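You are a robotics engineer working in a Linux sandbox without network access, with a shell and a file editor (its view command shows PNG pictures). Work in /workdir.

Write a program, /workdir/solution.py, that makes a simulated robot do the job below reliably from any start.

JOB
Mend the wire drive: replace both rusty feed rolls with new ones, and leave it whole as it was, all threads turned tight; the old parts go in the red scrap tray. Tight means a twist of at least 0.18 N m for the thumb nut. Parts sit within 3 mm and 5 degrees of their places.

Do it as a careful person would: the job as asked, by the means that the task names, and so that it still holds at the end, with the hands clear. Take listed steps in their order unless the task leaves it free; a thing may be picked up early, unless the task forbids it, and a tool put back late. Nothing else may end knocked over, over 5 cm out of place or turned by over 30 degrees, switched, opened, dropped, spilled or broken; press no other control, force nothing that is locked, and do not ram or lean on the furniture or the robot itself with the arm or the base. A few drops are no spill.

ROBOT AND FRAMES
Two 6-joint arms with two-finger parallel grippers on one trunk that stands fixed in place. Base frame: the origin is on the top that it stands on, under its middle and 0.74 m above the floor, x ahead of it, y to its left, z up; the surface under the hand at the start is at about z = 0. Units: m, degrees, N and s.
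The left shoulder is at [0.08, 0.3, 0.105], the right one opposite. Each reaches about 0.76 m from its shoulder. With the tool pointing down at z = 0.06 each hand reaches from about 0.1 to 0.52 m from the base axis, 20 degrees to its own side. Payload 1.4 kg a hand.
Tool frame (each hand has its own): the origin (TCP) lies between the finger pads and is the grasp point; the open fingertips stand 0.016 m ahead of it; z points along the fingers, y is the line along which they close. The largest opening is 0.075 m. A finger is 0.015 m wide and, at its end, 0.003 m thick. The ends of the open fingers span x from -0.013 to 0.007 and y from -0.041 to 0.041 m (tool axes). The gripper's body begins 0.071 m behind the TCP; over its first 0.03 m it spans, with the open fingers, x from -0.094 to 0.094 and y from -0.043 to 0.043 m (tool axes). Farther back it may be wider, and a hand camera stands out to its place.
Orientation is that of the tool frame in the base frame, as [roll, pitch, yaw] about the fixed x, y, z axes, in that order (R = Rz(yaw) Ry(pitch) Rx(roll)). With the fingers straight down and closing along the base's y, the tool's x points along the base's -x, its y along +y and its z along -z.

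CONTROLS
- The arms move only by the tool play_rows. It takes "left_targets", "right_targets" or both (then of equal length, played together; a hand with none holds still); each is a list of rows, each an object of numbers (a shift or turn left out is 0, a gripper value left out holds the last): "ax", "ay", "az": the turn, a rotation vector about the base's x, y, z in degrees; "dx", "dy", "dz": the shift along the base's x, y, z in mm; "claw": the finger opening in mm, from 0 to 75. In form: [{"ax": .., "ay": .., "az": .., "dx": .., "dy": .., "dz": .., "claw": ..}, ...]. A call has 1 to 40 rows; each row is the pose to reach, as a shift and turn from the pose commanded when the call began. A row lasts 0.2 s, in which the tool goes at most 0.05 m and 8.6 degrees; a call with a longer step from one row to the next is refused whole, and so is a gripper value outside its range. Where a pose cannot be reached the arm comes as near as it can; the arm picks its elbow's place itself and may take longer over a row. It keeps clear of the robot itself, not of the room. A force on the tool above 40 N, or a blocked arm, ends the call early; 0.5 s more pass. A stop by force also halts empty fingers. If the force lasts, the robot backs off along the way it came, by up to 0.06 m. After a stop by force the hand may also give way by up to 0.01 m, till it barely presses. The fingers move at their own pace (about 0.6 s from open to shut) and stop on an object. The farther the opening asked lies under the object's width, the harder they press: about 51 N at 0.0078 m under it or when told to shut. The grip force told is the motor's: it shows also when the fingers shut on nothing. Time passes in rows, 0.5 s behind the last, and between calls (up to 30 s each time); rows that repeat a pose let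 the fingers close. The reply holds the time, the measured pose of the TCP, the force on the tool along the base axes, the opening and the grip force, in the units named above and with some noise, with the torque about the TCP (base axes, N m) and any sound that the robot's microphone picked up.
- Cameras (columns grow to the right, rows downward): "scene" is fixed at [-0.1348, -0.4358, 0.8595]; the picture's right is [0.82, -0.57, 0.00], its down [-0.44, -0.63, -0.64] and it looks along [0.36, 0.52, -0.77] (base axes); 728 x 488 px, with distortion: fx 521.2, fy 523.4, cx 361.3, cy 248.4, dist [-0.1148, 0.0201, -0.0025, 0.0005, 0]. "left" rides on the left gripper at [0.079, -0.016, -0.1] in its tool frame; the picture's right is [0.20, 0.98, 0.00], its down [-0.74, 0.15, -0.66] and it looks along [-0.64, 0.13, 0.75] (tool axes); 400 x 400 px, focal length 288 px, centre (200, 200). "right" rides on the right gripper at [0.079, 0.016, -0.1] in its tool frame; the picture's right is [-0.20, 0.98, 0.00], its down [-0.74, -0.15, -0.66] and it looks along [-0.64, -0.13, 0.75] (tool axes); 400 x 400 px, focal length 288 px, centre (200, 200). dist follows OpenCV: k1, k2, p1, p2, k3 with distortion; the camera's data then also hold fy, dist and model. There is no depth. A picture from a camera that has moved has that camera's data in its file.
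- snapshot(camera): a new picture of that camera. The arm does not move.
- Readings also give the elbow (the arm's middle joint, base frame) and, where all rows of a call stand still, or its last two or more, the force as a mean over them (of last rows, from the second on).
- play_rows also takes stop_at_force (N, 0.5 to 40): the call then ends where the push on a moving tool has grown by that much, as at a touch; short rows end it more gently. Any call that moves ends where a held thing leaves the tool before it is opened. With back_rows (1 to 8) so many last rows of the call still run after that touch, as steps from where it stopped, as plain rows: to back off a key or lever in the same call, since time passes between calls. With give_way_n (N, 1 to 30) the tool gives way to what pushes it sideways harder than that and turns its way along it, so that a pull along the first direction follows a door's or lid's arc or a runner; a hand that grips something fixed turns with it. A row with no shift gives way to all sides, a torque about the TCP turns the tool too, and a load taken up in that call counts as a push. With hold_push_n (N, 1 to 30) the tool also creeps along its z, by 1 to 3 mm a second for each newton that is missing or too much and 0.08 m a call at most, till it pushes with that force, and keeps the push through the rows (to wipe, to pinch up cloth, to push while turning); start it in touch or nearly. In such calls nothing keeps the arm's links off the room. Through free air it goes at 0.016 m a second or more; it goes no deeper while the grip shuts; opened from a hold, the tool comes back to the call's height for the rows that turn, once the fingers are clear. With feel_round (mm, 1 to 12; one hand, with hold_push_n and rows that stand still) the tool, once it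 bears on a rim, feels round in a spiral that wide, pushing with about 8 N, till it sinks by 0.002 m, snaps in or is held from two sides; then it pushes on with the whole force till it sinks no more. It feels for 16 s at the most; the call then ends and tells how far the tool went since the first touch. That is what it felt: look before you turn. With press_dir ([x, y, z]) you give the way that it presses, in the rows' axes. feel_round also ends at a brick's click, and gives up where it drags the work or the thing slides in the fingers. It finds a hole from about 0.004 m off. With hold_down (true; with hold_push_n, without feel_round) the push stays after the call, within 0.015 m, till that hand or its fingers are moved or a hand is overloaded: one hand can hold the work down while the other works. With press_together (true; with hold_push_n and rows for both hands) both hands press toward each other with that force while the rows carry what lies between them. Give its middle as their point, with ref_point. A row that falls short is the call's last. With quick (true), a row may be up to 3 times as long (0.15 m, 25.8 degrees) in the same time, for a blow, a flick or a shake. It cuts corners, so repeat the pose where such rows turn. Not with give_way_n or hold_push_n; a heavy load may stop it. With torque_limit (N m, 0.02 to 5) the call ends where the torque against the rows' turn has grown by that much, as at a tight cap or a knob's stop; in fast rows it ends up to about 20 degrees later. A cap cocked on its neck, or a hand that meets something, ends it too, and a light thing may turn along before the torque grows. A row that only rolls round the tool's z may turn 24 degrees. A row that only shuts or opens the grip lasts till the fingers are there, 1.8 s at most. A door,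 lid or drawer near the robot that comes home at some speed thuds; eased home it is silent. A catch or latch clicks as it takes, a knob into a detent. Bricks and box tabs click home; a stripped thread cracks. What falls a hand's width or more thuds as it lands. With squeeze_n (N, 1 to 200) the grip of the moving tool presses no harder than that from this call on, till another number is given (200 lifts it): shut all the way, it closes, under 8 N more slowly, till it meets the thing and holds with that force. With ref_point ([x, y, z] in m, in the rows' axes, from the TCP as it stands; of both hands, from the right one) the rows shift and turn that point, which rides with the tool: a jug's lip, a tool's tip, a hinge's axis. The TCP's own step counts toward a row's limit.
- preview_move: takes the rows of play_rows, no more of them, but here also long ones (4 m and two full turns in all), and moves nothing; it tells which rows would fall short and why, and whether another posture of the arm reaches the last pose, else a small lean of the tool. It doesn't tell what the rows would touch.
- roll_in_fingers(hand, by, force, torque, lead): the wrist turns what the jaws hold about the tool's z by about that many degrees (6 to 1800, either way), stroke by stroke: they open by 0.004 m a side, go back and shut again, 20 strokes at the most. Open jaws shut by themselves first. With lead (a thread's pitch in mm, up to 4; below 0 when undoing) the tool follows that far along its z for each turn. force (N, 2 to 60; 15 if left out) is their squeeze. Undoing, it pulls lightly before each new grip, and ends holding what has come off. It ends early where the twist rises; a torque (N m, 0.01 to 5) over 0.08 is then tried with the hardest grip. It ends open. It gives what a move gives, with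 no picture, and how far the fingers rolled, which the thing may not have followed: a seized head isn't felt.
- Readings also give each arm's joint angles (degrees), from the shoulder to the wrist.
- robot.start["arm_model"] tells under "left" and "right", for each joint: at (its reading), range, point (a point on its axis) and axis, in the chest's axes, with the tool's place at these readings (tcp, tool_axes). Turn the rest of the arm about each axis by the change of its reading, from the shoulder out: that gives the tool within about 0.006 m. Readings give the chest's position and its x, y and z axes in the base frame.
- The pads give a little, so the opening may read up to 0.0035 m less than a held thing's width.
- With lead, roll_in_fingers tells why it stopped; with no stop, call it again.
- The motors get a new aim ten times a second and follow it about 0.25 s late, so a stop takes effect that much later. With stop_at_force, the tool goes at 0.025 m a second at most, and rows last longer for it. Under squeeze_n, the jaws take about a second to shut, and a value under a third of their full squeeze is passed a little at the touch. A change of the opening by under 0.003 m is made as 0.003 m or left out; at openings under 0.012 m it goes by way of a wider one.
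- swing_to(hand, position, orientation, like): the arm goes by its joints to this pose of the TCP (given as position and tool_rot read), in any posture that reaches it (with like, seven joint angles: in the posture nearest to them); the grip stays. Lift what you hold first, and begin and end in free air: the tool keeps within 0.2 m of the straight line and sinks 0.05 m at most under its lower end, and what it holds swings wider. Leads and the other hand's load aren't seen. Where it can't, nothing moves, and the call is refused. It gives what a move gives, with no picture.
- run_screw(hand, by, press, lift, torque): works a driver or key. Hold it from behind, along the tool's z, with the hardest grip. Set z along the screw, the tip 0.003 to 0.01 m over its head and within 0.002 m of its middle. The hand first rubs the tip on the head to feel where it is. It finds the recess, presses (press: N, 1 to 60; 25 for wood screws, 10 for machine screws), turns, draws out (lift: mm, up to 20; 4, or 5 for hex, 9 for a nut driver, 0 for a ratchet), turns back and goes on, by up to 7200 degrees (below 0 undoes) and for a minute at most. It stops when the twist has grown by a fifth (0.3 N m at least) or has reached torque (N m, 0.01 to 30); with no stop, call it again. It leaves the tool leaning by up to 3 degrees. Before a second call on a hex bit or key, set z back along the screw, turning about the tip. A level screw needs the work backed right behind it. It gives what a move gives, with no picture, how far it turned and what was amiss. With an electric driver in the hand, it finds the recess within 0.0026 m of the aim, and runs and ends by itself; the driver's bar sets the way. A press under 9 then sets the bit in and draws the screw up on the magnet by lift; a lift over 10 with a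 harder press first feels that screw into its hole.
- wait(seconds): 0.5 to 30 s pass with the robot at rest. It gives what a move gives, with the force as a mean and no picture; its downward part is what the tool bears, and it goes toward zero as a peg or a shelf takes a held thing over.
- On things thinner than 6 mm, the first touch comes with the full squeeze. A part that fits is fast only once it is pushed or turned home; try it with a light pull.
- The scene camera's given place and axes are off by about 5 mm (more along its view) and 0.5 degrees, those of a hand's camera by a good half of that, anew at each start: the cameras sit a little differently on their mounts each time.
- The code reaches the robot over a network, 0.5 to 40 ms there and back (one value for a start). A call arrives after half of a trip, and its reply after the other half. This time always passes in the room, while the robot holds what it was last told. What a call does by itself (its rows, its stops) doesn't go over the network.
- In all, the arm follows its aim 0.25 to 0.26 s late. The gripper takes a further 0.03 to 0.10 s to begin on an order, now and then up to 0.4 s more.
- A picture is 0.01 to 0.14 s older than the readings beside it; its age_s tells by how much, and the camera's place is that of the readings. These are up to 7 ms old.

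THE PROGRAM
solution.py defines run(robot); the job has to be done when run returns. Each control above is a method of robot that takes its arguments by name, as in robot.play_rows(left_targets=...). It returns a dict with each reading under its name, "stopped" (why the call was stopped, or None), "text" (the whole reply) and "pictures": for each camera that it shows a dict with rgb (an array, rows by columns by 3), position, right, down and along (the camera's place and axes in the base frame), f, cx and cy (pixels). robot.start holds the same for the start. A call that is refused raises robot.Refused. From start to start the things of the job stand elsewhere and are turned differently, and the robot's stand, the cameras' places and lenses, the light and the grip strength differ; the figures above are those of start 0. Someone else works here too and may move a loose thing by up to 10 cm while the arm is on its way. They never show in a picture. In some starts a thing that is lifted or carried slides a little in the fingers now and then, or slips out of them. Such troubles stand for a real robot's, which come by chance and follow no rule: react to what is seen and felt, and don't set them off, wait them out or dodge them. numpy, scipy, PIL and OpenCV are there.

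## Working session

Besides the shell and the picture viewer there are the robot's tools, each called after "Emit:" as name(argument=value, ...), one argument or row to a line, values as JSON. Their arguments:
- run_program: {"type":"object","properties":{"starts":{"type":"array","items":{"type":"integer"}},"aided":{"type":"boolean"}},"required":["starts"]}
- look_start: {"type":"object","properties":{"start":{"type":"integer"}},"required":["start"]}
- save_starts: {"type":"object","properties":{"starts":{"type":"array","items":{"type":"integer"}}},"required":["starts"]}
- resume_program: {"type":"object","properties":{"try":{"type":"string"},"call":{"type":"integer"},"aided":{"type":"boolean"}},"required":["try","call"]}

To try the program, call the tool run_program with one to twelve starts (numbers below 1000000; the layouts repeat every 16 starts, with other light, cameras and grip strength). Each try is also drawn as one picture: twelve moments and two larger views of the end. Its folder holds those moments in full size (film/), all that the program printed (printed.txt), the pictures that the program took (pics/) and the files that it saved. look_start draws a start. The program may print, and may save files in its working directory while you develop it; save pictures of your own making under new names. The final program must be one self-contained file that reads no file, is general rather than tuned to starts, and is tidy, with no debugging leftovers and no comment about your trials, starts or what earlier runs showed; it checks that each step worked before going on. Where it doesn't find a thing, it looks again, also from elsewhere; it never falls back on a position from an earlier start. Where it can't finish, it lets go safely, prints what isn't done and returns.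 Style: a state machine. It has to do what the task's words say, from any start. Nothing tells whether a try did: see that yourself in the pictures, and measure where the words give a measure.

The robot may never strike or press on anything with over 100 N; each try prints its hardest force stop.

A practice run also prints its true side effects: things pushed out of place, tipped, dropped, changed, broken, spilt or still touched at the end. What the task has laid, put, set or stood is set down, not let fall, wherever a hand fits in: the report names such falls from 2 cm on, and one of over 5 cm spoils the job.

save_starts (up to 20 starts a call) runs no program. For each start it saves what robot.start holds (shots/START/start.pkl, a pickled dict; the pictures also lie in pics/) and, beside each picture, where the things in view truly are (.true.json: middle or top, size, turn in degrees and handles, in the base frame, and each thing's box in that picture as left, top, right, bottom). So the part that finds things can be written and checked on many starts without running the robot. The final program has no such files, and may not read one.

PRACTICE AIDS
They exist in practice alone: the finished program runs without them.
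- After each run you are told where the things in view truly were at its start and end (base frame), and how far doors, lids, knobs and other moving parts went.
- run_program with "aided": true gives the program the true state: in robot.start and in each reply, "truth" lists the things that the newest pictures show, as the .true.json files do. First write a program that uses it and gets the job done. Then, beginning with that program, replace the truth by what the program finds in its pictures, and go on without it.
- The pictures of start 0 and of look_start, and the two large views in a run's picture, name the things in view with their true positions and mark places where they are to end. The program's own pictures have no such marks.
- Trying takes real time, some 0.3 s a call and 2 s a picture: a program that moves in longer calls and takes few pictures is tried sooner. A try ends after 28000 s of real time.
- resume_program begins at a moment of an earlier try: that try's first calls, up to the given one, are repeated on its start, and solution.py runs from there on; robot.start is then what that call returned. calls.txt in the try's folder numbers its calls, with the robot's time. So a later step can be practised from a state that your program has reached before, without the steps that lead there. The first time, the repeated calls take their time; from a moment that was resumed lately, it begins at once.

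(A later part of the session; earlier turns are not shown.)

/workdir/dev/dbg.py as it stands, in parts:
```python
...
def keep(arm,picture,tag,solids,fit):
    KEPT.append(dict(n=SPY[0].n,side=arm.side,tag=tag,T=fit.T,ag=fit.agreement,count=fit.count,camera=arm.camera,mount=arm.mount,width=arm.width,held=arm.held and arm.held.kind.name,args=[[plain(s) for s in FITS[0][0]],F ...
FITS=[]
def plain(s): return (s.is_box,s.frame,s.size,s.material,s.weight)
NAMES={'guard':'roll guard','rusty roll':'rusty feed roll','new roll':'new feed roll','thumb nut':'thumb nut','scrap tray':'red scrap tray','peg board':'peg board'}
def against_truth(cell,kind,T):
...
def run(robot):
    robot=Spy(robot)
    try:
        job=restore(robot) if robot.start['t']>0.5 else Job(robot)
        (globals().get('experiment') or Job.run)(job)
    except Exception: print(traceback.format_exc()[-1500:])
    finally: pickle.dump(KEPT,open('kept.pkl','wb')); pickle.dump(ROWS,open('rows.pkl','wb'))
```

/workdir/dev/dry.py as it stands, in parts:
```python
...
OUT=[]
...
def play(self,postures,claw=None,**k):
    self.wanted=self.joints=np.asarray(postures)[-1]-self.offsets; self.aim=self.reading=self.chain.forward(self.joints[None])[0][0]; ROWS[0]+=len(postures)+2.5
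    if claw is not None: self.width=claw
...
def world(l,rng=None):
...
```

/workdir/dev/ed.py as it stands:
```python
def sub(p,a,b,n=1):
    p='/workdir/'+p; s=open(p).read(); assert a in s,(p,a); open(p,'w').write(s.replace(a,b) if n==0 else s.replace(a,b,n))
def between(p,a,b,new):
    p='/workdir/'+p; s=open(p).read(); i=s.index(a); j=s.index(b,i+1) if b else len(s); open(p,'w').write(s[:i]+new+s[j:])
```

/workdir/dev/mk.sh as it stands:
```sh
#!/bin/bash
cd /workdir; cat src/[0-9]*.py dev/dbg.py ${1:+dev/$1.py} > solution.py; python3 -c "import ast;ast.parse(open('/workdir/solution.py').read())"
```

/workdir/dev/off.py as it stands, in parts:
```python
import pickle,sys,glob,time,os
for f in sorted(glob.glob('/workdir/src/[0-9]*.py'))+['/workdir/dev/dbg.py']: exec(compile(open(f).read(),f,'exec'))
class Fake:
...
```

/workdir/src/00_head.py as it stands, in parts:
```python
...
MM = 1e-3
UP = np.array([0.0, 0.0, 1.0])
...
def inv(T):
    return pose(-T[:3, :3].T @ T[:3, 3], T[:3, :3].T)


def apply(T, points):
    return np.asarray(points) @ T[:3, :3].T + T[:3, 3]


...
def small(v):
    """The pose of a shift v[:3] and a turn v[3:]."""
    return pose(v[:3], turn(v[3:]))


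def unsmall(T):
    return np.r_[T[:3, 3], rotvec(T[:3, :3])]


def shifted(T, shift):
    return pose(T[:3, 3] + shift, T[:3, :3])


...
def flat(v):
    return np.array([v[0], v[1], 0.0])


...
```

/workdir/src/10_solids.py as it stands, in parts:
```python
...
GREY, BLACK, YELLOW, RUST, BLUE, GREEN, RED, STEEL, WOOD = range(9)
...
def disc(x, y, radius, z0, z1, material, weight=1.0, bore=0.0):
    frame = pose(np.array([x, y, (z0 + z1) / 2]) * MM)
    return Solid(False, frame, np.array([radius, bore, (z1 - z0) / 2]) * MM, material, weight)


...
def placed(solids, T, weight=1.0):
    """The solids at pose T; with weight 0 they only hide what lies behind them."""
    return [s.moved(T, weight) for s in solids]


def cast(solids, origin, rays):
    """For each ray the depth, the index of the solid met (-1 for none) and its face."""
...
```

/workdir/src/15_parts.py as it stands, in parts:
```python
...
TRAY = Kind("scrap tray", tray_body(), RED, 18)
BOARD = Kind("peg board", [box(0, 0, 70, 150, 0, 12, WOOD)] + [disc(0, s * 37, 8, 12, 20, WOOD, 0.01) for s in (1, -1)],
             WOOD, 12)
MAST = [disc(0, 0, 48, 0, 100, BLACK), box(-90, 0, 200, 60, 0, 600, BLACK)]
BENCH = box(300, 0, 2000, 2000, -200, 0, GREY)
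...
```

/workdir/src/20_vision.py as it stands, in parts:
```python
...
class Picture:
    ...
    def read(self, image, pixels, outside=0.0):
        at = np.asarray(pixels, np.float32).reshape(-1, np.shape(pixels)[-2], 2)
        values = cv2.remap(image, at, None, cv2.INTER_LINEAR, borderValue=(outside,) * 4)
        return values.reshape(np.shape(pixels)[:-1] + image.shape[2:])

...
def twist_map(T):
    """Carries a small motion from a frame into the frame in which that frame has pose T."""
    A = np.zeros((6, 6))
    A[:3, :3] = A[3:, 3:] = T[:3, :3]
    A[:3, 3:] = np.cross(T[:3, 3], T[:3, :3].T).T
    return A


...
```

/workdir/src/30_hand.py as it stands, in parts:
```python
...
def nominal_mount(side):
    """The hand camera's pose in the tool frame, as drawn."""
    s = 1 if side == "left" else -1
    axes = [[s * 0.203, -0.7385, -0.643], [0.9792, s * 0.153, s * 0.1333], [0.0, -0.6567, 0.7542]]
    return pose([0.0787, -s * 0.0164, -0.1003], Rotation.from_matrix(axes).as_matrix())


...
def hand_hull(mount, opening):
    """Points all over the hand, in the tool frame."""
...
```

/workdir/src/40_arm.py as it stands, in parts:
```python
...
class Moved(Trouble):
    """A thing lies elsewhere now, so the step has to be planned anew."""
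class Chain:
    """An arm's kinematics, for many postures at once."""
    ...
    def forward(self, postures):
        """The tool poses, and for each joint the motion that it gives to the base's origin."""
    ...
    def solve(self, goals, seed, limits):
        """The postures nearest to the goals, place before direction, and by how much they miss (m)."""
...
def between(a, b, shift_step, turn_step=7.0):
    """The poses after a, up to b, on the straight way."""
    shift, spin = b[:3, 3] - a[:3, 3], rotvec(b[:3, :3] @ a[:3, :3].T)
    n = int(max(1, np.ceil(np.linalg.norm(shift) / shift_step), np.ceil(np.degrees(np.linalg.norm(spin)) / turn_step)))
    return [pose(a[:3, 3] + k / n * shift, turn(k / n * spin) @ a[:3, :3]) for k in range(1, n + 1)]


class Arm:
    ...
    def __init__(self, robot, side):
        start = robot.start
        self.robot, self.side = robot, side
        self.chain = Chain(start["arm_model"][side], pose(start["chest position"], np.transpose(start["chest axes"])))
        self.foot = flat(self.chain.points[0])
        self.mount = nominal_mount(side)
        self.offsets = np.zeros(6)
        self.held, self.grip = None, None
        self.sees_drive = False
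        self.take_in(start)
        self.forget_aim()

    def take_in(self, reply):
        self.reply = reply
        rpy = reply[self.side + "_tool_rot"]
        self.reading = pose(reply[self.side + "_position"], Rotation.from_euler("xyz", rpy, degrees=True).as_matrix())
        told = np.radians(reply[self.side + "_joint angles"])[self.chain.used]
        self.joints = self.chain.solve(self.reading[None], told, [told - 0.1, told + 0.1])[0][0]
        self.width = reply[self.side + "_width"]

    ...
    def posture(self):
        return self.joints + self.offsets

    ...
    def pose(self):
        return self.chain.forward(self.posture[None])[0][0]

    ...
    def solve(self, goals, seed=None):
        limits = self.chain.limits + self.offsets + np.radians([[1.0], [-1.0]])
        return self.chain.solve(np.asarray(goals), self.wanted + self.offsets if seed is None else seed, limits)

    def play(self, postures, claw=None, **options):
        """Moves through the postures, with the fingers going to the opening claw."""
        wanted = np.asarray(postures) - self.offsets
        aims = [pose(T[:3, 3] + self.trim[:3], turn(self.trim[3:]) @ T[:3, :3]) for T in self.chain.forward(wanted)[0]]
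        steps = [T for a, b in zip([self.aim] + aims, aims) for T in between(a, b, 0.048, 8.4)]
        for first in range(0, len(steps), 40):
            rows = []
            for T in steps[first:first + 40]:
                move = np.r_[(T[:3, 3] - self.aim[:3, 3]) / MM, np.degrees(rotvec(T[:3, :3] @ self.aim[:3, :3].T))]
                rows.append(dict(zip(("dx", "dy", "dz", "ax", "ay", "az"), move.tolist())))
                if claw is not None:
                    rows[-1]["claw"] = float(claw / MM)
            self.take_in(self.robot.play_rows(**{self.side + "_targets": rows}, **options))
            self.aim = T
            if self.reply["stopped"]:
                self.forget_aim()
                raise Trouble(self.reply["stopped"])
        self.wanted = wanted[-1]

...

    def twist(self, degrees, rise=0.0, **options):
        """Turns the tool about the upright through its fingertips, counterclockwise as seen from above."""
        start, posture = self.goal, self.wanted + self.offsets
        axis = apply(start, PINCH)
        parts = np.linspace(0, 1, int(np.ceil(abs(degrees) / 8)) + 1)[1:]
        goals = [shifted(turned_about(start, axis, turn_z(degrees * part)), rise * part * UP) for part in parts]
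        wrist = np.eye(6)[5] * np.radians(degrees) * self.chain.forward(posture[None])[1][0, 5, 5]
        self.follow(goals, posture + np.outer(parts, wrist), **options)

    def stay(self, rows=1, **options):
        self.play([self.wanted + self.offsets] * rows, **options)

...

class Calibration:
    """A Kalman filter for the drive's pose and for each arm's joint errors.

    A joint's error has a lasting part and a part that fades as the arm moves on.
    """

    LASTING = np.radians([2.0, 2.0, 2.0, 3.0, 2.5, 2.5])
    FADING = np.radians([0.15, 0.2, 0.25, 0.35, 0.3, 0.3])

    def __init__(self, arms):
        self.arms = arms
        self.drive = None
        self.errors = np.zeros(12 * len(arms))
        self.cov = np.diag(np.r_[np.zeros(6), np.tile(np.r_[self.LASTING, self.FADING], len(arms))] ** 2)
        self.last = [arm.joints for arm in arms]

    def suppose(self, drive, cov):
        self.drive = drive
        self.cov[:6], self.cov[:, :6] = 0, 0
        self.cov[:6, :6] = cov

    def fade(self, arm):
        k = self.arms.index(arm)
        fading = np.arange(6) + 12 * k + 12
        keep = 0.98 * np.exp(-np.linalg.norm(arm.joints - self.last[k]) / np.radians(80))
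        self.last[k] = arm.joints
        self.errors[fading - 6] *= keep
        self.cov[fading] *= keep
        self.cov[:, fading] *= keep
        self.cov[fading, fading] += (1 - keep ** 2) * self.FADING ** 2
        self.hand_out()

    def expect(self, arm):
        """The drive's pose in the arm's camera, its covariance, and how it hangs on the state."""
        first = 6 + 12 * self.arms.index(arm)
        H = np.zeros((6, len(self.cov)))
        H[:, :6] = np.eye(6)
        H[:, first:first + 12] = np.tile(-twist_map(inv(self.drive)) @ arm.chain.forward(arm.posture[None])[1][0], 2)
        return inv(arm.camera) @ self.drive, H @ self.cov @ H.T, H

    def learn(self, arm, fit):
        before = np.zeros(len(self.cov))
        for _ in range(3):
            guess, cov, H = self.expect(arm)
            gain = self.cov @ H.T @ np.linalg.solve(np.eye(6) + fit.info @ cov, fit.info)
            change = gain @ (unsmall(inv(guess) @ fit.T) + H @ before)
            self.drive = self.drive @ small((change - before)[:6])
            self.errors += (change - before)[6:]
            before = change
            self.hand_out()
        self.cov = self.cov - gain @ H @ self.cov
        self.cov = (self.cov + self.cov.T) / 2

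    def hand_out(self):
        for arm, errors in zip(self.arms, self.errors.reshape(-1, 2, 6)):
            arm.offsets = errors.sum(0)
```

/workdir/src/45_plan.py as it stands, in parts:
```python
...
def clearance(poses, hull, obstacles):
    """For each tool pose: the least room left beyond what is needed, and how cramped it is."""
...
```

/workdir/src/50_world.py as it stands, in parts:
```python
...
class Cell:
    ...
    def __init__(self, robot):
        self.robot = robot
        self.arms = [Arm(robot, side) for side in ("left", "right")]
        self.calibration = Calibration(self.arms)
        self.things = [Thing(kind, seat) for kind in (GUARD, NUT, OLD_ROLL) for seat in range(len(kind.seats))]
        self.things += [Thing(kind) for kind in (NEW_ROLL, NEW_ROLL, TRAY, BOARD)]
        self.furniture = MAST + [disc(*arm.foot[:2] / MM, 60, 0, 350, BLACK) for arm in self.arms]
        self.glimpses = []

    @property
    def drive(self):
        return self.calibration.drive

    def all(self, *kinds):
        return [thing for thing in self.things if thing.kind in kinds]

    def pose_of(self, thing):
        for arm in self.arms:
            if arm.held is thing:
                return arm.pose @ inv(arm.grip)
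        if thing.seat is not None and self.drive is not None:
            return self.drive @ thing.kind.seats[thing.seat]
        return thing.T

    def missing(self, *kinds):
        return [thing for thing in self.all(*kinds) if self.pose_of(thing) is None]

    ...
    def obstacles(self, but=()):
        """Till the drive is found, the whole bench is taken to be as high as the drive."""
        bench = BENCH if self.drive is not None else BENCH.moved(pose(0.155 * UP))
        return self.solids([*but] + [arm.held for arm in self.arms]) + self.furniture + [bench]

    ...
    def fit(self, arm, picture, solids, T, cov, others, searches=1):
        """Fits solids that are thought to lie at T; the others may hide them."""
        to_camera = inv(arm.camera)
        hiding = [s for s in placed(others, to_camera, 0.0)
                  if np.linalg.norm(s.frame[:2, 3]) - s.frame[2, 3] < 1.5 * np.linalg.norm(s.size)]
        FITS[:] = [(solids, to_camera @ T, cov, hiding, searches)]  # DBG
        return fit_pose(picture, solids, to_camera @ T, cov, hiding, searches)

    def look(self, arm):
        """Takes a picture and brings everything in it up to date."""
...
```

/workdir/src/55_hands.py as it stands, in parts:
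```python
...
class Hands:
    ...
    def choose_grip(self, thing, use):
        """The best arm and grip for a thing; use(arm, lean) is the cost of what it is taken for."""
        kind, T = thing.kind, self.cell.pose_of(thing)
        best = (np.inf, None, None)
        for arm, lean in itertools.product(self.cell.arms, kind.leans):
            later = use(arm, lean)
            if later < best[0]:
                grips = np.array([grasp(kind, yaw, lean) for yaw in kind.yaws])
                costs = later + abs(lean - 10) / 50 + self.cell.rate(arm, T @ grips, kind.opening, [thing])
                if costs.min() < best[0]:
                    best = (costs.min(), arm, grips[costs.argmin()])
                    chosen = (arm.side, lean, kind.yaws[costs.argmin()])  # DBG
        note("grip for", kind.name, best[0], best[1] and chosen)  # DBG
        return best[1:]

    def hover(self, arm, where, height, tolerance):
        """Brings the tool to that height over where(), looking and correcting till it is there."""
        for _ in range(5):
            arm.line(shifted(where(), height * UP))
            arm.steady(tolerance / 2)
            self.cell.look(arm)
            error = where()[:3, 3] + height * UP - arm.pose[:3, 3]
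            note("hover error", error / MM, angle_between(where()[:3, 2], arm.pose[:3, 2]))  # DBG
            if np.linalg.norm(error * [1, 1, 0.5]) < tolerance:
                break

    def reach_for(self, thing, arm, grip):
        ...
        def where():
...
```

```bash
cd /workdir && python3 - <<'EOF'
exec(open('/workdir/dev/ed.py').read())
A='src/40_arm.py'
sub(A,'''        self.chain = Chain(start["arm_model"][side], pose(start["chest position"], np.transpose(start["chest axes"])))
        self.foot = flat(self.chain.points[0])
        self.mount = nominal_mount(side)
        self.offsets = np.zeros(6)
''','''        self.model = start["arm_model"][side]
        self.chest = pose(start["chest position"], np.transpose(start["chest axes"]))
        self.drawn = Chain(self.model, self.chest)
        self.calibrate(np.zeros(6), np.zeros(3))
        self.mount = nominal_mount(side)
''')
sub(A,'''    def take_in(self, reply):''','''    def calibrate(self, offsets, foot_shift):
        self.offsets = offsets
        self.chain = Chain(self.model, shifted(self.chest, foot_shift))
        self.foot = flat(self.chain.points[0])

    def take_in(self, reply):''')
sub(A,'self.joints = self.chain.solve(','self.joints = self.drawn.solve(')
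sub(A,'for T in self.chain.forward(wanted)[0]]','for T in self.drawn.forward(wanted)[0]]')
sub(A,'''between(a, b, 0.048, 8.4)]''','''between(a, b, 0.048, 24 if "quick" in options else 8.4)]''')
sub(A,'''    def twist(self, degrees, rise=0.0, **options):''','''    def twist(self, degrees, rise=0.0):''')
sub(A,'abs(degrees) / 8))','abs(degrees) / 15))')
sub(A,'np.outer(parts, wrist), **options)','np.outer(parts, wrist), quick=True)')
between(A,'class Calibration',None,'''class Calibration:
    """A Kalman filter for the drive's pose and for each arm's errors.

    An arm's errors are those of its joints, with a lasting part and a part that
    fades as the arm moves on, and a shift of its foot.
    """

    LASTING = np.radians([1.0, 2.0, 2.0, 3.5, 2.5, 2.5])
    FADING = np.radians([0.15, 0.2, 0.25, 0.35, 0.3, 0.3])
    FOOT = np.array([12.0, 8.0, 4.0]) * MM

    def __init__(self, arms):
        self.arms = arms
        self.drive = None
        self.errors = np.zeros((len(arms), 15))
        self.cov = np.diag(np.r_[np.zeros(6), np.tile(np.r_[self.LASTING, self.FADING, self.FOOT], len(arms))] ** 2)
        self.last = [arm.joints for arm in arms]

    def suppose(self, drive, cov):
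        self.drive = drive
        self.cov[:6], self.cov[:, :6] = 0, 0
        self.cov[:6, :6] = cov

    def fade(self, arm):
        k = self.arms.index(arm)
        fading = np.arange(6) + 15 * k + 12
        keep = 0.98 * np.exp(-np.linalg.norm(arm.joints - self.last[k]) / np.radians(80))
        self.last[k] = arm.joints
        self.errors[k, 6:12] *= keep
        self.cov[fading] *= keep
        self.cov[:, fading] *= keep
        self.cov[fading, fading] += (1 - keep ** 2) * self.FADING ** 2
        self.hand_out()

    def expect(self, arm):
        """The drive's pose in the arm's camera, its covariance, and how it hangs on the state."""
        first = 6 + 15 * self.arms.index(arm)
        twists = arm.chain.forward(arm.posture[None])[1][0]
        H = np.zeros((6, len(self.cov)))
        H[:, :6] = np.eye(6)
        H[:, first:first + 15] = -twist_map(inv(self.drive)) @ np.c_[twists, twists, np.eye(6, 3)]
        return inv(arm.camera) @ self.drive, H @ self.cov @ H.T, H

    def learn(self, arm, fit):
        before = np.zeros(len(self.cov))
        for _ in range(3):
            guess, cov, H = self.expect(arm)
            gain = self.cov @ H.T @ np.linalg.solve(np.eye(6) + fit.info @ cov, fit.info)
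            change = gain @ (unsmall(inv(guess) @ fit.T) + H @ before)
            self.drive = self.drive @ small((change - before)[:6])
            self.errors += (change - before)[6:].reshape(self.errors.shape)
            before = change
            self.hand_out()
        self.cov = self.cov - gain @ H @ self.cov
        self.cov = (self.cov + self.cov.T) / 2

    def hand_out(self):
        for arm, errors in zip(self.arms, self.errors):
            arm.calibrate(errors[:6] + errors[6:12], errors[12:])


''')
W='src/50_world.py'
sub(W,'''        self.furniture = MAST + [disc(*arm.foot[:2] / MM, 60, 0, 350, BLACK) for arm in self.arms]
''','')
sub(W,'''    def all(self''','''    @property
    def furniture(self):
        return MAST + [disc(*arm.foot[:2] / MM, 50, 0, 350, BLACK) for arm in self.arms]

    def all(self''')
sub(W,'''    def missing(self''','''    def resting(self, thing):
        """The thing's pose, raised out of whatever it seems to be sunk into."""
        T = self.pose_of(thing)
        if thing.seat is not None:
            return T
        under = [s for other in self.all(TRAY, BOARD) if other.T is not None for s in placed(other.kind.solids, other.T)]
        support = 0.02 - cast(under + [BENCH], flat(T[:3, 3]) + 0.02 * UP, -UP[None])[0][0]
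        return shifted(T, max(0.0, min(support, 0.013) - T[2, 3], -apply(T, thing.kind.hull)[:, 2].min()) * UP)

    def missing(self''')
H='src/55_hands.py'
sub(H,'kind, T = thing.kind, self.cell.pose_of(thing)\n        best','kind, T = thing.kind, self.cell.resting(thing)\n        best')
sub(H,'''        cell.look(arm)
        where()
        arm.stay(claw=kind.opening)''','''        cell.look(arm)
        goal = where()
        goal = shifted(goal, cell.resting(thing)[:3, 3] - cell.pose_of(thing)[:3, 3])
        if clearance(goal[None], hand_hull(arm.mount, kind.opening), cell.obstacles([thing]))[0][0] < -1 * MM:
            raise Moved("there is less room round the %s than it seemed" % kind.name)
        arm.stay(claw=kind.opening)''')
sub('dev/dbg.py','T=fit.T,ag=','T=fit.T,info=fit.info,joints=arm.joints,ag=')
sub('dev/dry.py',"self.aim=self.reading=self.chain.forward","self.aim=self.reading=self.drawn.forward")
EOF
cat > dev/t16.py <<'EOF'
exec(open('/workdir/dev/dry.py').read())
for l in map(int,sys.argv[1:]):
    job=world(l); OUT.clear(); t=time.time()
    try: job.run()
    except Trouble as e: OUT.append(str(e)); 
    print(l,job.cell.drive[:2,3]*1e3,'%.0fs'%(time.time()-t),job.state.name,' | '.join(OUT).replace('grip for ','').replace('rusty roll','old').replace('thumb ','').replace("'",""))
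EOF
python3 dev/t16.py 2 4 11
```

```text
2 [188.  50.] 14s NUT_ON guard 1.7 (left, 20, 0) | park guard [240. 540.   0.] 88.1 2.3 | stroke left -156.4 200.0 | park nut [160. 220.   0.] -172.3 3.8 | stroke left -163.0 200.0 | park nut [140. 400.   0.] 144.3 4.0 | old 3.3 (left, 10, 280) | old 3.4 (left, 10, 290) | new roll 5.3 (right, -25, 290) | new roll 4.9 (left, 40, 320) | todo
4 [238.  50.] 14s NUT_ON guard 1.3 (left, 20, 0) | park guard [200. 540.   0.] 94.7 2.1 | stroke left -148.2 200.0 | park nut [180. 240.   0.] -168.4 3.4 | stroke left -155.6 200.0 | park nut [180. 360.   0.] -108.0 3.5 | old 3.4 (left, 10, 280) | old 3.6 (left, 10, 290) | new roll 4.2 (left, 0, 290) | new roll 6.1 (right, -15, 170) | todo
11 [188. 100.] 12s NUT_ON guard 1.1 (left, 20, 0) | park guard [260. 560.   0.] 87.4 3.1 | stroke left -149.2 200.0 | park nut [140. 400.   0.] -89.5 4.0 | stroke left -158.3 200.0 | park nut [260. 280.   0.] 152.5 4.4 | old 3.2 (left, 10, 280) | old 3.3 (left, 10, 290) | new roll 3.7 (left, 10, 270) | new roll 10.0 (right, -15, 310) | todo
```

```bash
cd /workdir && dev/mk.sh x2
```

```text
(no output)
```

Emit:
run_program(
  starts=[0,3,2,5,9,11],
  aided=true,
)

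```text
start 0: the program ran to its end; ended at 612 s after 410 calls; force stops 0; side effects: wd nut0 is still touched; picture: runs/019_start0/film.png
truly, at the start (base frame, m): new feed roll middle [0.147, -0.223, 0.006], turned -41.0 degrees; new feed roll middle [0.163, -0.049, 0.006], turned 6.0 degrees; roll guard middle [0.238, 0.0, 0.111], turned -90.0 degrees; scrap top [0.32, 0.3, 0.004], turned -90.0 degrees; red scrap tray middle [0.32, 0.3, 0.015], turned -90.0 degrees; peg board middle [0.25, -0.27, 0.01], turned -90.0 degrees; leaflet middle [0.625, 0.11, 0.133], turned -100.0 degrees
truly, at the end (base frame, m): new feed roll middle [0.254, -0.033, 0.096], turned 47.0 degrees; new feed roll middle [0.254, 0.033, 0.096], turned -146.0 degrees; thumb nut middle [0.254, 0.033, 0.116], turned -97.0 degrees; roll guard middle [0.223, 0.523, 0.033], turned -1.0 degrees; rusty feed roll middle [0.319, 0.335, 0.01], turned 49.0 degrees; rusty feed roll middle [0.319, 0.271, 0.01], turned -68.0 degrees; scrap top [0.32, 0.3, 0.004], turned -90.0 degrees; red scrap tray middle [0.32, 0.3, 0.015], turned -90.0 degrees; peg board middle [0.25, -0.27, 0.01], turned -90.0 degrees; leaflet middle [0.625, 0.11, 0.133], turned -100.0 degrees

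start 3: the program ran to its end; ended at 599 s after 351 calls; force stops 0; side effects: wd roll1 is still touched; picture: runs/019_start3/film.png
truly, at the start (base frame, m): new feed roll middle [0.427, -0.239, 0.006], turned 134.0 degrees; new feed roll middle [0.227, -0.132, 0.006], turned -162.0 degrees; roll guard middle [0.288, 0.0, 0.111], turned -90.0 degrees; rusty feed roll middle [0.304, 0.033, 0.096], turned -90.0 degrees; rusty feed roll middle [0.304, -0.033, 0.096], turned -90.0 degrees; scrap top [0.37, 0.3, 0.004], turned -90.0 degrees; red scrap tray middle [0.37, 0.3, 0.015], turned -90.0 degrees; peg board middle [0.3, -0.27, 0.01], turned -90.0 degrees; leaflet middle [0.628, 0.013, 0.133], turned -105.0 degrees
truly, at the end (base frame, m): new feed roll middle [0.427, -0.239, 0.006], turned 134.0 degrees; new feed roll middle [0.304, 0.033, 0.099], turned -125.0 degrees; thumb nut middle [0.217, 0.222, 0.009], turned -140.0 degrees; thumb nut middle [0.21, -0.502, 0.009], turned 62.0 degrees; roll guard middle [0.256, 0.506, 0.033], turned -4.0 degrees; rusty feed roll middle [0.368, 0.332, 0.01], turned 0.0 degrees; rusty feed roll middle [0.369, 0.27, 0.01], turned -68.0 degrees; scrap top [0.37, 0.3, 0.004], turned -90.0 degrees; red scrap tray middle [0.37, 0.3, 0.015], turned -90.0 degrees; peg board middle [0.3, -0.27, 0.01], turned -90.0 degrees; leaflet middle [0.628, 0.013, 0.133], turned -105.0 degrees
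Traceback (most recent call last):
  File "solution.py", line 1760, in run
    (globals().get('experiment') or Job.run)(job)
    ~~~~~~~~~~~~~~~~~~~~~~~~~~~~~~~~~~~~~~~~^^^^^
  File "solution.py", line 1601, in run
    self.state = getattr(self, self.state.name.lower())()
                 ~~~~~~~~~~~~~~~~~~~~~~~~~~~~~~~~~~~~~~^^
  File "solution.py", line 1683, in roll_on
    raise Trouble("the roll does not go on")
<run_path>.Trouble: the roll does not go on

start 2: the program ran to its end; ended at 570 s after 347 calls; force stops 0; side effects: none; picture: runs/019_start2/film.png
truly, at the start (base frame, m): new feed roll middle [0.278, -0.081, 0.013], turned -5.0 degrees; new feed roll middle [0.101, 0.072, 0.006], turned 56.0 degrees; roll guard middle [0.188, 0.05, 0.111], turned -90.0 degrees; scrap top [0.27, 0.35, 0.004], turned -90.0 degrees; red scrap tray middle [0.27, 0.35, 0.015], turned -90.0 degrees; peg board middle [0.278, -0.174, 0.01], turned -67.0 degrees; leaflet middle [0.554, 0.157, 0.133], turned -88.0 degrees
truly, at the end (base frame, m): new feed roll middle [0.278, -0.081, 0.013], turned -5.0 degrees; new feed roll middle [0.041, 0.084, 0.006], turned 58.0 degrees; thumb nut middle [0.154, 0.228, 0.009], turned -106.0 degrees; roll guard middle [0.231, 0.544, 0.033], turned -1.0 degrees; rusty feed roll middle [0.269, 0.381, 0.01], turned -80.0 degrees; rusty feed roll middle [0.27, 0.32, 0.01], turned -20.0 degrees; scrap top [0.27, 0.35, 0.004], turned -90.0 degrees; red scrap tray middle [0.27, 0.35, 0.015], turned -90.0 degrees; peg board middle [0.278, -0.174, 0.01], turned -67.0 degrees
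the new roll is not where it was
Traceback (most recent call last):
  File "solution.py", line 1760, in run
    (globals().get('experiment') or Job.run)(job)
    ~~~~~~~~~~~~~~~~~~~~~~~~~~~~~~~~~~~~~~~~^^^^^
  File "solution.py", line 1601, in run
    self.state = getattr(self, self.state.name.lower())()
                 ~~~~~~~~~~~~~~~~~~~~~~~~~~~~~~~~~~~~~~^^
  File "solution.py", line 1677, in roll_on
    arm = hands.take(self.loose(NEW_ROLL)[0], hands.seating(NEW_ROLL, seat))
  File "solution.py", line 1409, in take
    self.reach_for(thing, arm, grip)
    ~~~~~~~~~~~~~~^^^^^^^^^^^^^^^^^^
  File "solution.py", line 1379, in reach_for
    raise Trouble("the fingers met something beside the %s" % kind.name)
<run_path>.Trouble: the fingers met something beside the new roll

start 5: the program ran to its end; ended at 428 s after 267 calls; force stops 0; side effects: wd worn1 is still touched; picture: runs/019_start5/film.png
truly, at the start (base frame, m): new feed roll middle [0.274, -0.376, 0.006], turned -124.0 degrees; new feed roll middle [0.457, -0.363, 0.014], turned -132.0 degrees; roll guard middle [0.288, -0.1, 0.111], turned -90.0 degrees; scrap top [0.37, 0.2, 0.004], turned -90.0 degrees; peg board middle [0.409, -0.344, 0.01], turned -83.0 degrees; red scrap tray middle [0.37, 0.2, 0.015], turned -90.0 degrees; leaflet middle [0.609, 0.008, 0.133], turned -72.0 degrees
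truly, at the end (base frame, m): new feed roll middle [0.274, -0.376, 0.006], turned -124.0 degrees; new feed roll middle [0.457, -0.363, 0.014], turned -132.0 degrees; thumb nut middle [0.211, -0.288, 0.009], turned 90.0 degrees; thumb nut middle [0.149, -0.109, 0.009], turned -131.0 degrees; roll guard middle [0.216, -0.532, 0.033], turned 179.0 degrees; rusty feed roll middle [0.369, 0.231, 0.01], turned -70.0 degrees; rusty feed roll middle [0.303, -0.134, 0.13], turned -90.0 degrees; scrap top [0.37, 0.2, 0.004], turned -90.0 degrees; peg board middle [0.409, -0.344, 0.01], turned -83.0 degrees; leaflet middle [0.609, 0.008, 0.133], turned -72.0 degrees; red scrap tray middle [0.37, 0.2, 0.015], turned -90.0 degrees
Traceback (most recent call last):
  File "solution.py", line 1760, in run
    (globals().get('experiment') or Job.run)(job)
    ~~~~~~~~~~~~~~~~~~~~~~~~~~~~~~~~~~~~~~~~^^^^^
  File "solution.py", line 1601, in run
    self.state = getattr(self, self.state.name.lower())()
                 ~~~~~~~~~~~~~~~~~~~~~~~~~~~~~~~~~~~~~~^^
  File "solution.py", line 1669, in scrap_roll
    arm = hands.take(roll, lambda arm, lean: hands.placing(arm, OLD_ROLL, grasp(OLD_ROLL, 0, lean), self.tray.T @ spot)[0])
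  File "solution.py", line 1413, in take
    self.park(arm, use)
    ~~~~~~~~~^^^^^^^^^^
  File "solution.py", line 1489, in park
    raise Trouble("there is no free spot for the %s" % kind.name)
<run_path>.Trouble: there is no free spot for the rusty roll

start 9: the program ran to its end; ended at 733 s after 517 calls; force stops 0; side effects: wd nut0 is still touched; picture: runs/019_start9/film.png
truly, at the start (base frame, m): new feed roll middle [0.363, -0.272, 0.006], turned 119.0 degrees; new feed roll middle [0.242, -0.208, 0.018], turned 42.0 degrees; roll guard middle [0.288, -0.05, 0.111], turned -90.0 degrees; scrap top [0.37, 0.25, 0.004], turned -90.0 degrees; red scrap tray middle [0.37, 0.25, 0.015], turned -90.0 degrees; peg board middle [0.189, -0.23, 0.01], turned -124.0 degrees; leaflet middle [0.642, -0.156, 0.133], turned -87.0 degrees
truly, at the end (base frame, m): new feed roll middle [0.304, -0.017, 0.096], turned -170.0 degrees; new feed roll middle [0.304, -0.083, 0.096], turned 3.0 degrees; thumb nut middle [0.304, -0.017, 0.116], turned 116.0 degrees; thumb nut middle [0.156, -0.073, 0.009], turned -136.0 degrees; roll guard middle [0.254, -0.491, 0.033], turned -170.0 degrees; rusty feed roll middle [0.365, 0.216, 0.01], turned -20.0 degrees; rusty feed roll middle [0.362, 0.274, 0.01], turned 20.0 degrees; scrap top [0.37, 0.25, 0.004], turned -90.0 degrees; peg board middle [0.185, -0.235, 0.01], turned -125.0 degrees; red scrap tray middle [0.37, 0.25, 0.015], turned -90.0 degrees; leaflet middle [0.642, -0.156, 0.133], turned -87.0 degrees

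start 11: the program ran to its end; ended at 514 s after 340 calls; force stops 0; side effects: none; picture: runs/019_start11/film.png
truly, at the start (base frame, m): roll guard middle [0.188, 0.1, 0.111], turned -90.0 degrees; scrap top [0.27, 0.4, 0.004], turned -90.0 degrees; red scrap tray middle [0.27, 0.4, 0.015], turned -90.0 degrees; peg board middle [0.2, -0.17, 0.01], turned -90.0 degrees; leaflet middle [0.54, 0.025, 0.133], turned -82.0 degrees
truly, at the end (base frame, m): new feed roll middle [0.204, 0.133, 0.096], turned 13.0 degrees; thumb nut middle [0.131, 0.426, 0.009], turned -9.0 degrees; thumb nut middle [0.246, 0.263, 0.009], turned -115.0 degrees; roll guard middle [0.27, 0.565, 0.033], turned -1.0 degrees; rusty feed roll middle [0.269, 0.429, 0.01], turned 50.0 degrees; rusty feed roll middle [0.269, 0.37, 0.01], turned 30.0 degrees; scrap top [0.27, 0.4, 0.004], turned -90.0 degrees; leaflet middle [0.54, 0.025, 0.133], turned -82.0 degrees; peg board middle [0.2, -0.17, 0.01], turned -90.0 degrees; red scrap tray middle [0.27, 0.4, 0.015], turned -90.0 degrees
Traceback (most recent call last):
  File "solution.py", line 1760, in run
    (globals().get('experiment') or Job.run)(job)
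    ~~~~~~~~~~~~~~~~~~~~~~~~~~~~~~~~~~~~~~~~^^^^^
  File "solution.py", line 1601, in run
    self.state = getattr(self, self.state.name.lower())()
                 ~~~~~~~~~~~~~~~~~~~~~~~~~~~~~~~~~~~~~~^^
  File "solution.py", line 1677, in roll_on
    arm = hands.take(self.loose(NEW_ROLL)[0], hands.seating(NEW_ROLL, seat))
  File "solution.py", line 1409, in take
    self.reach_for(thing, arm, grip)
    ~~~~~~~~~~~~~~^^^^^^^^^^^^^^^^^^
  File "solution.py", line 1374, in reach_for
    self.hover(arm, where, clear, 1.5 * MM)
    ~~~~~~~~~~^^^^^^^^^^^^^^^^^^^^^^^^^^^^^
  File "solution.py", line 1346, in hover
    error = where()[:3, 3] + height * UP - arm.pose[:3, 3]
            ~~~~~^^
  File "solution.py", line 1361, in where
    raise Trouble("the %s can't be made out" % kind.name)
<run_path>.Trouble: the new roll can't be made out
```

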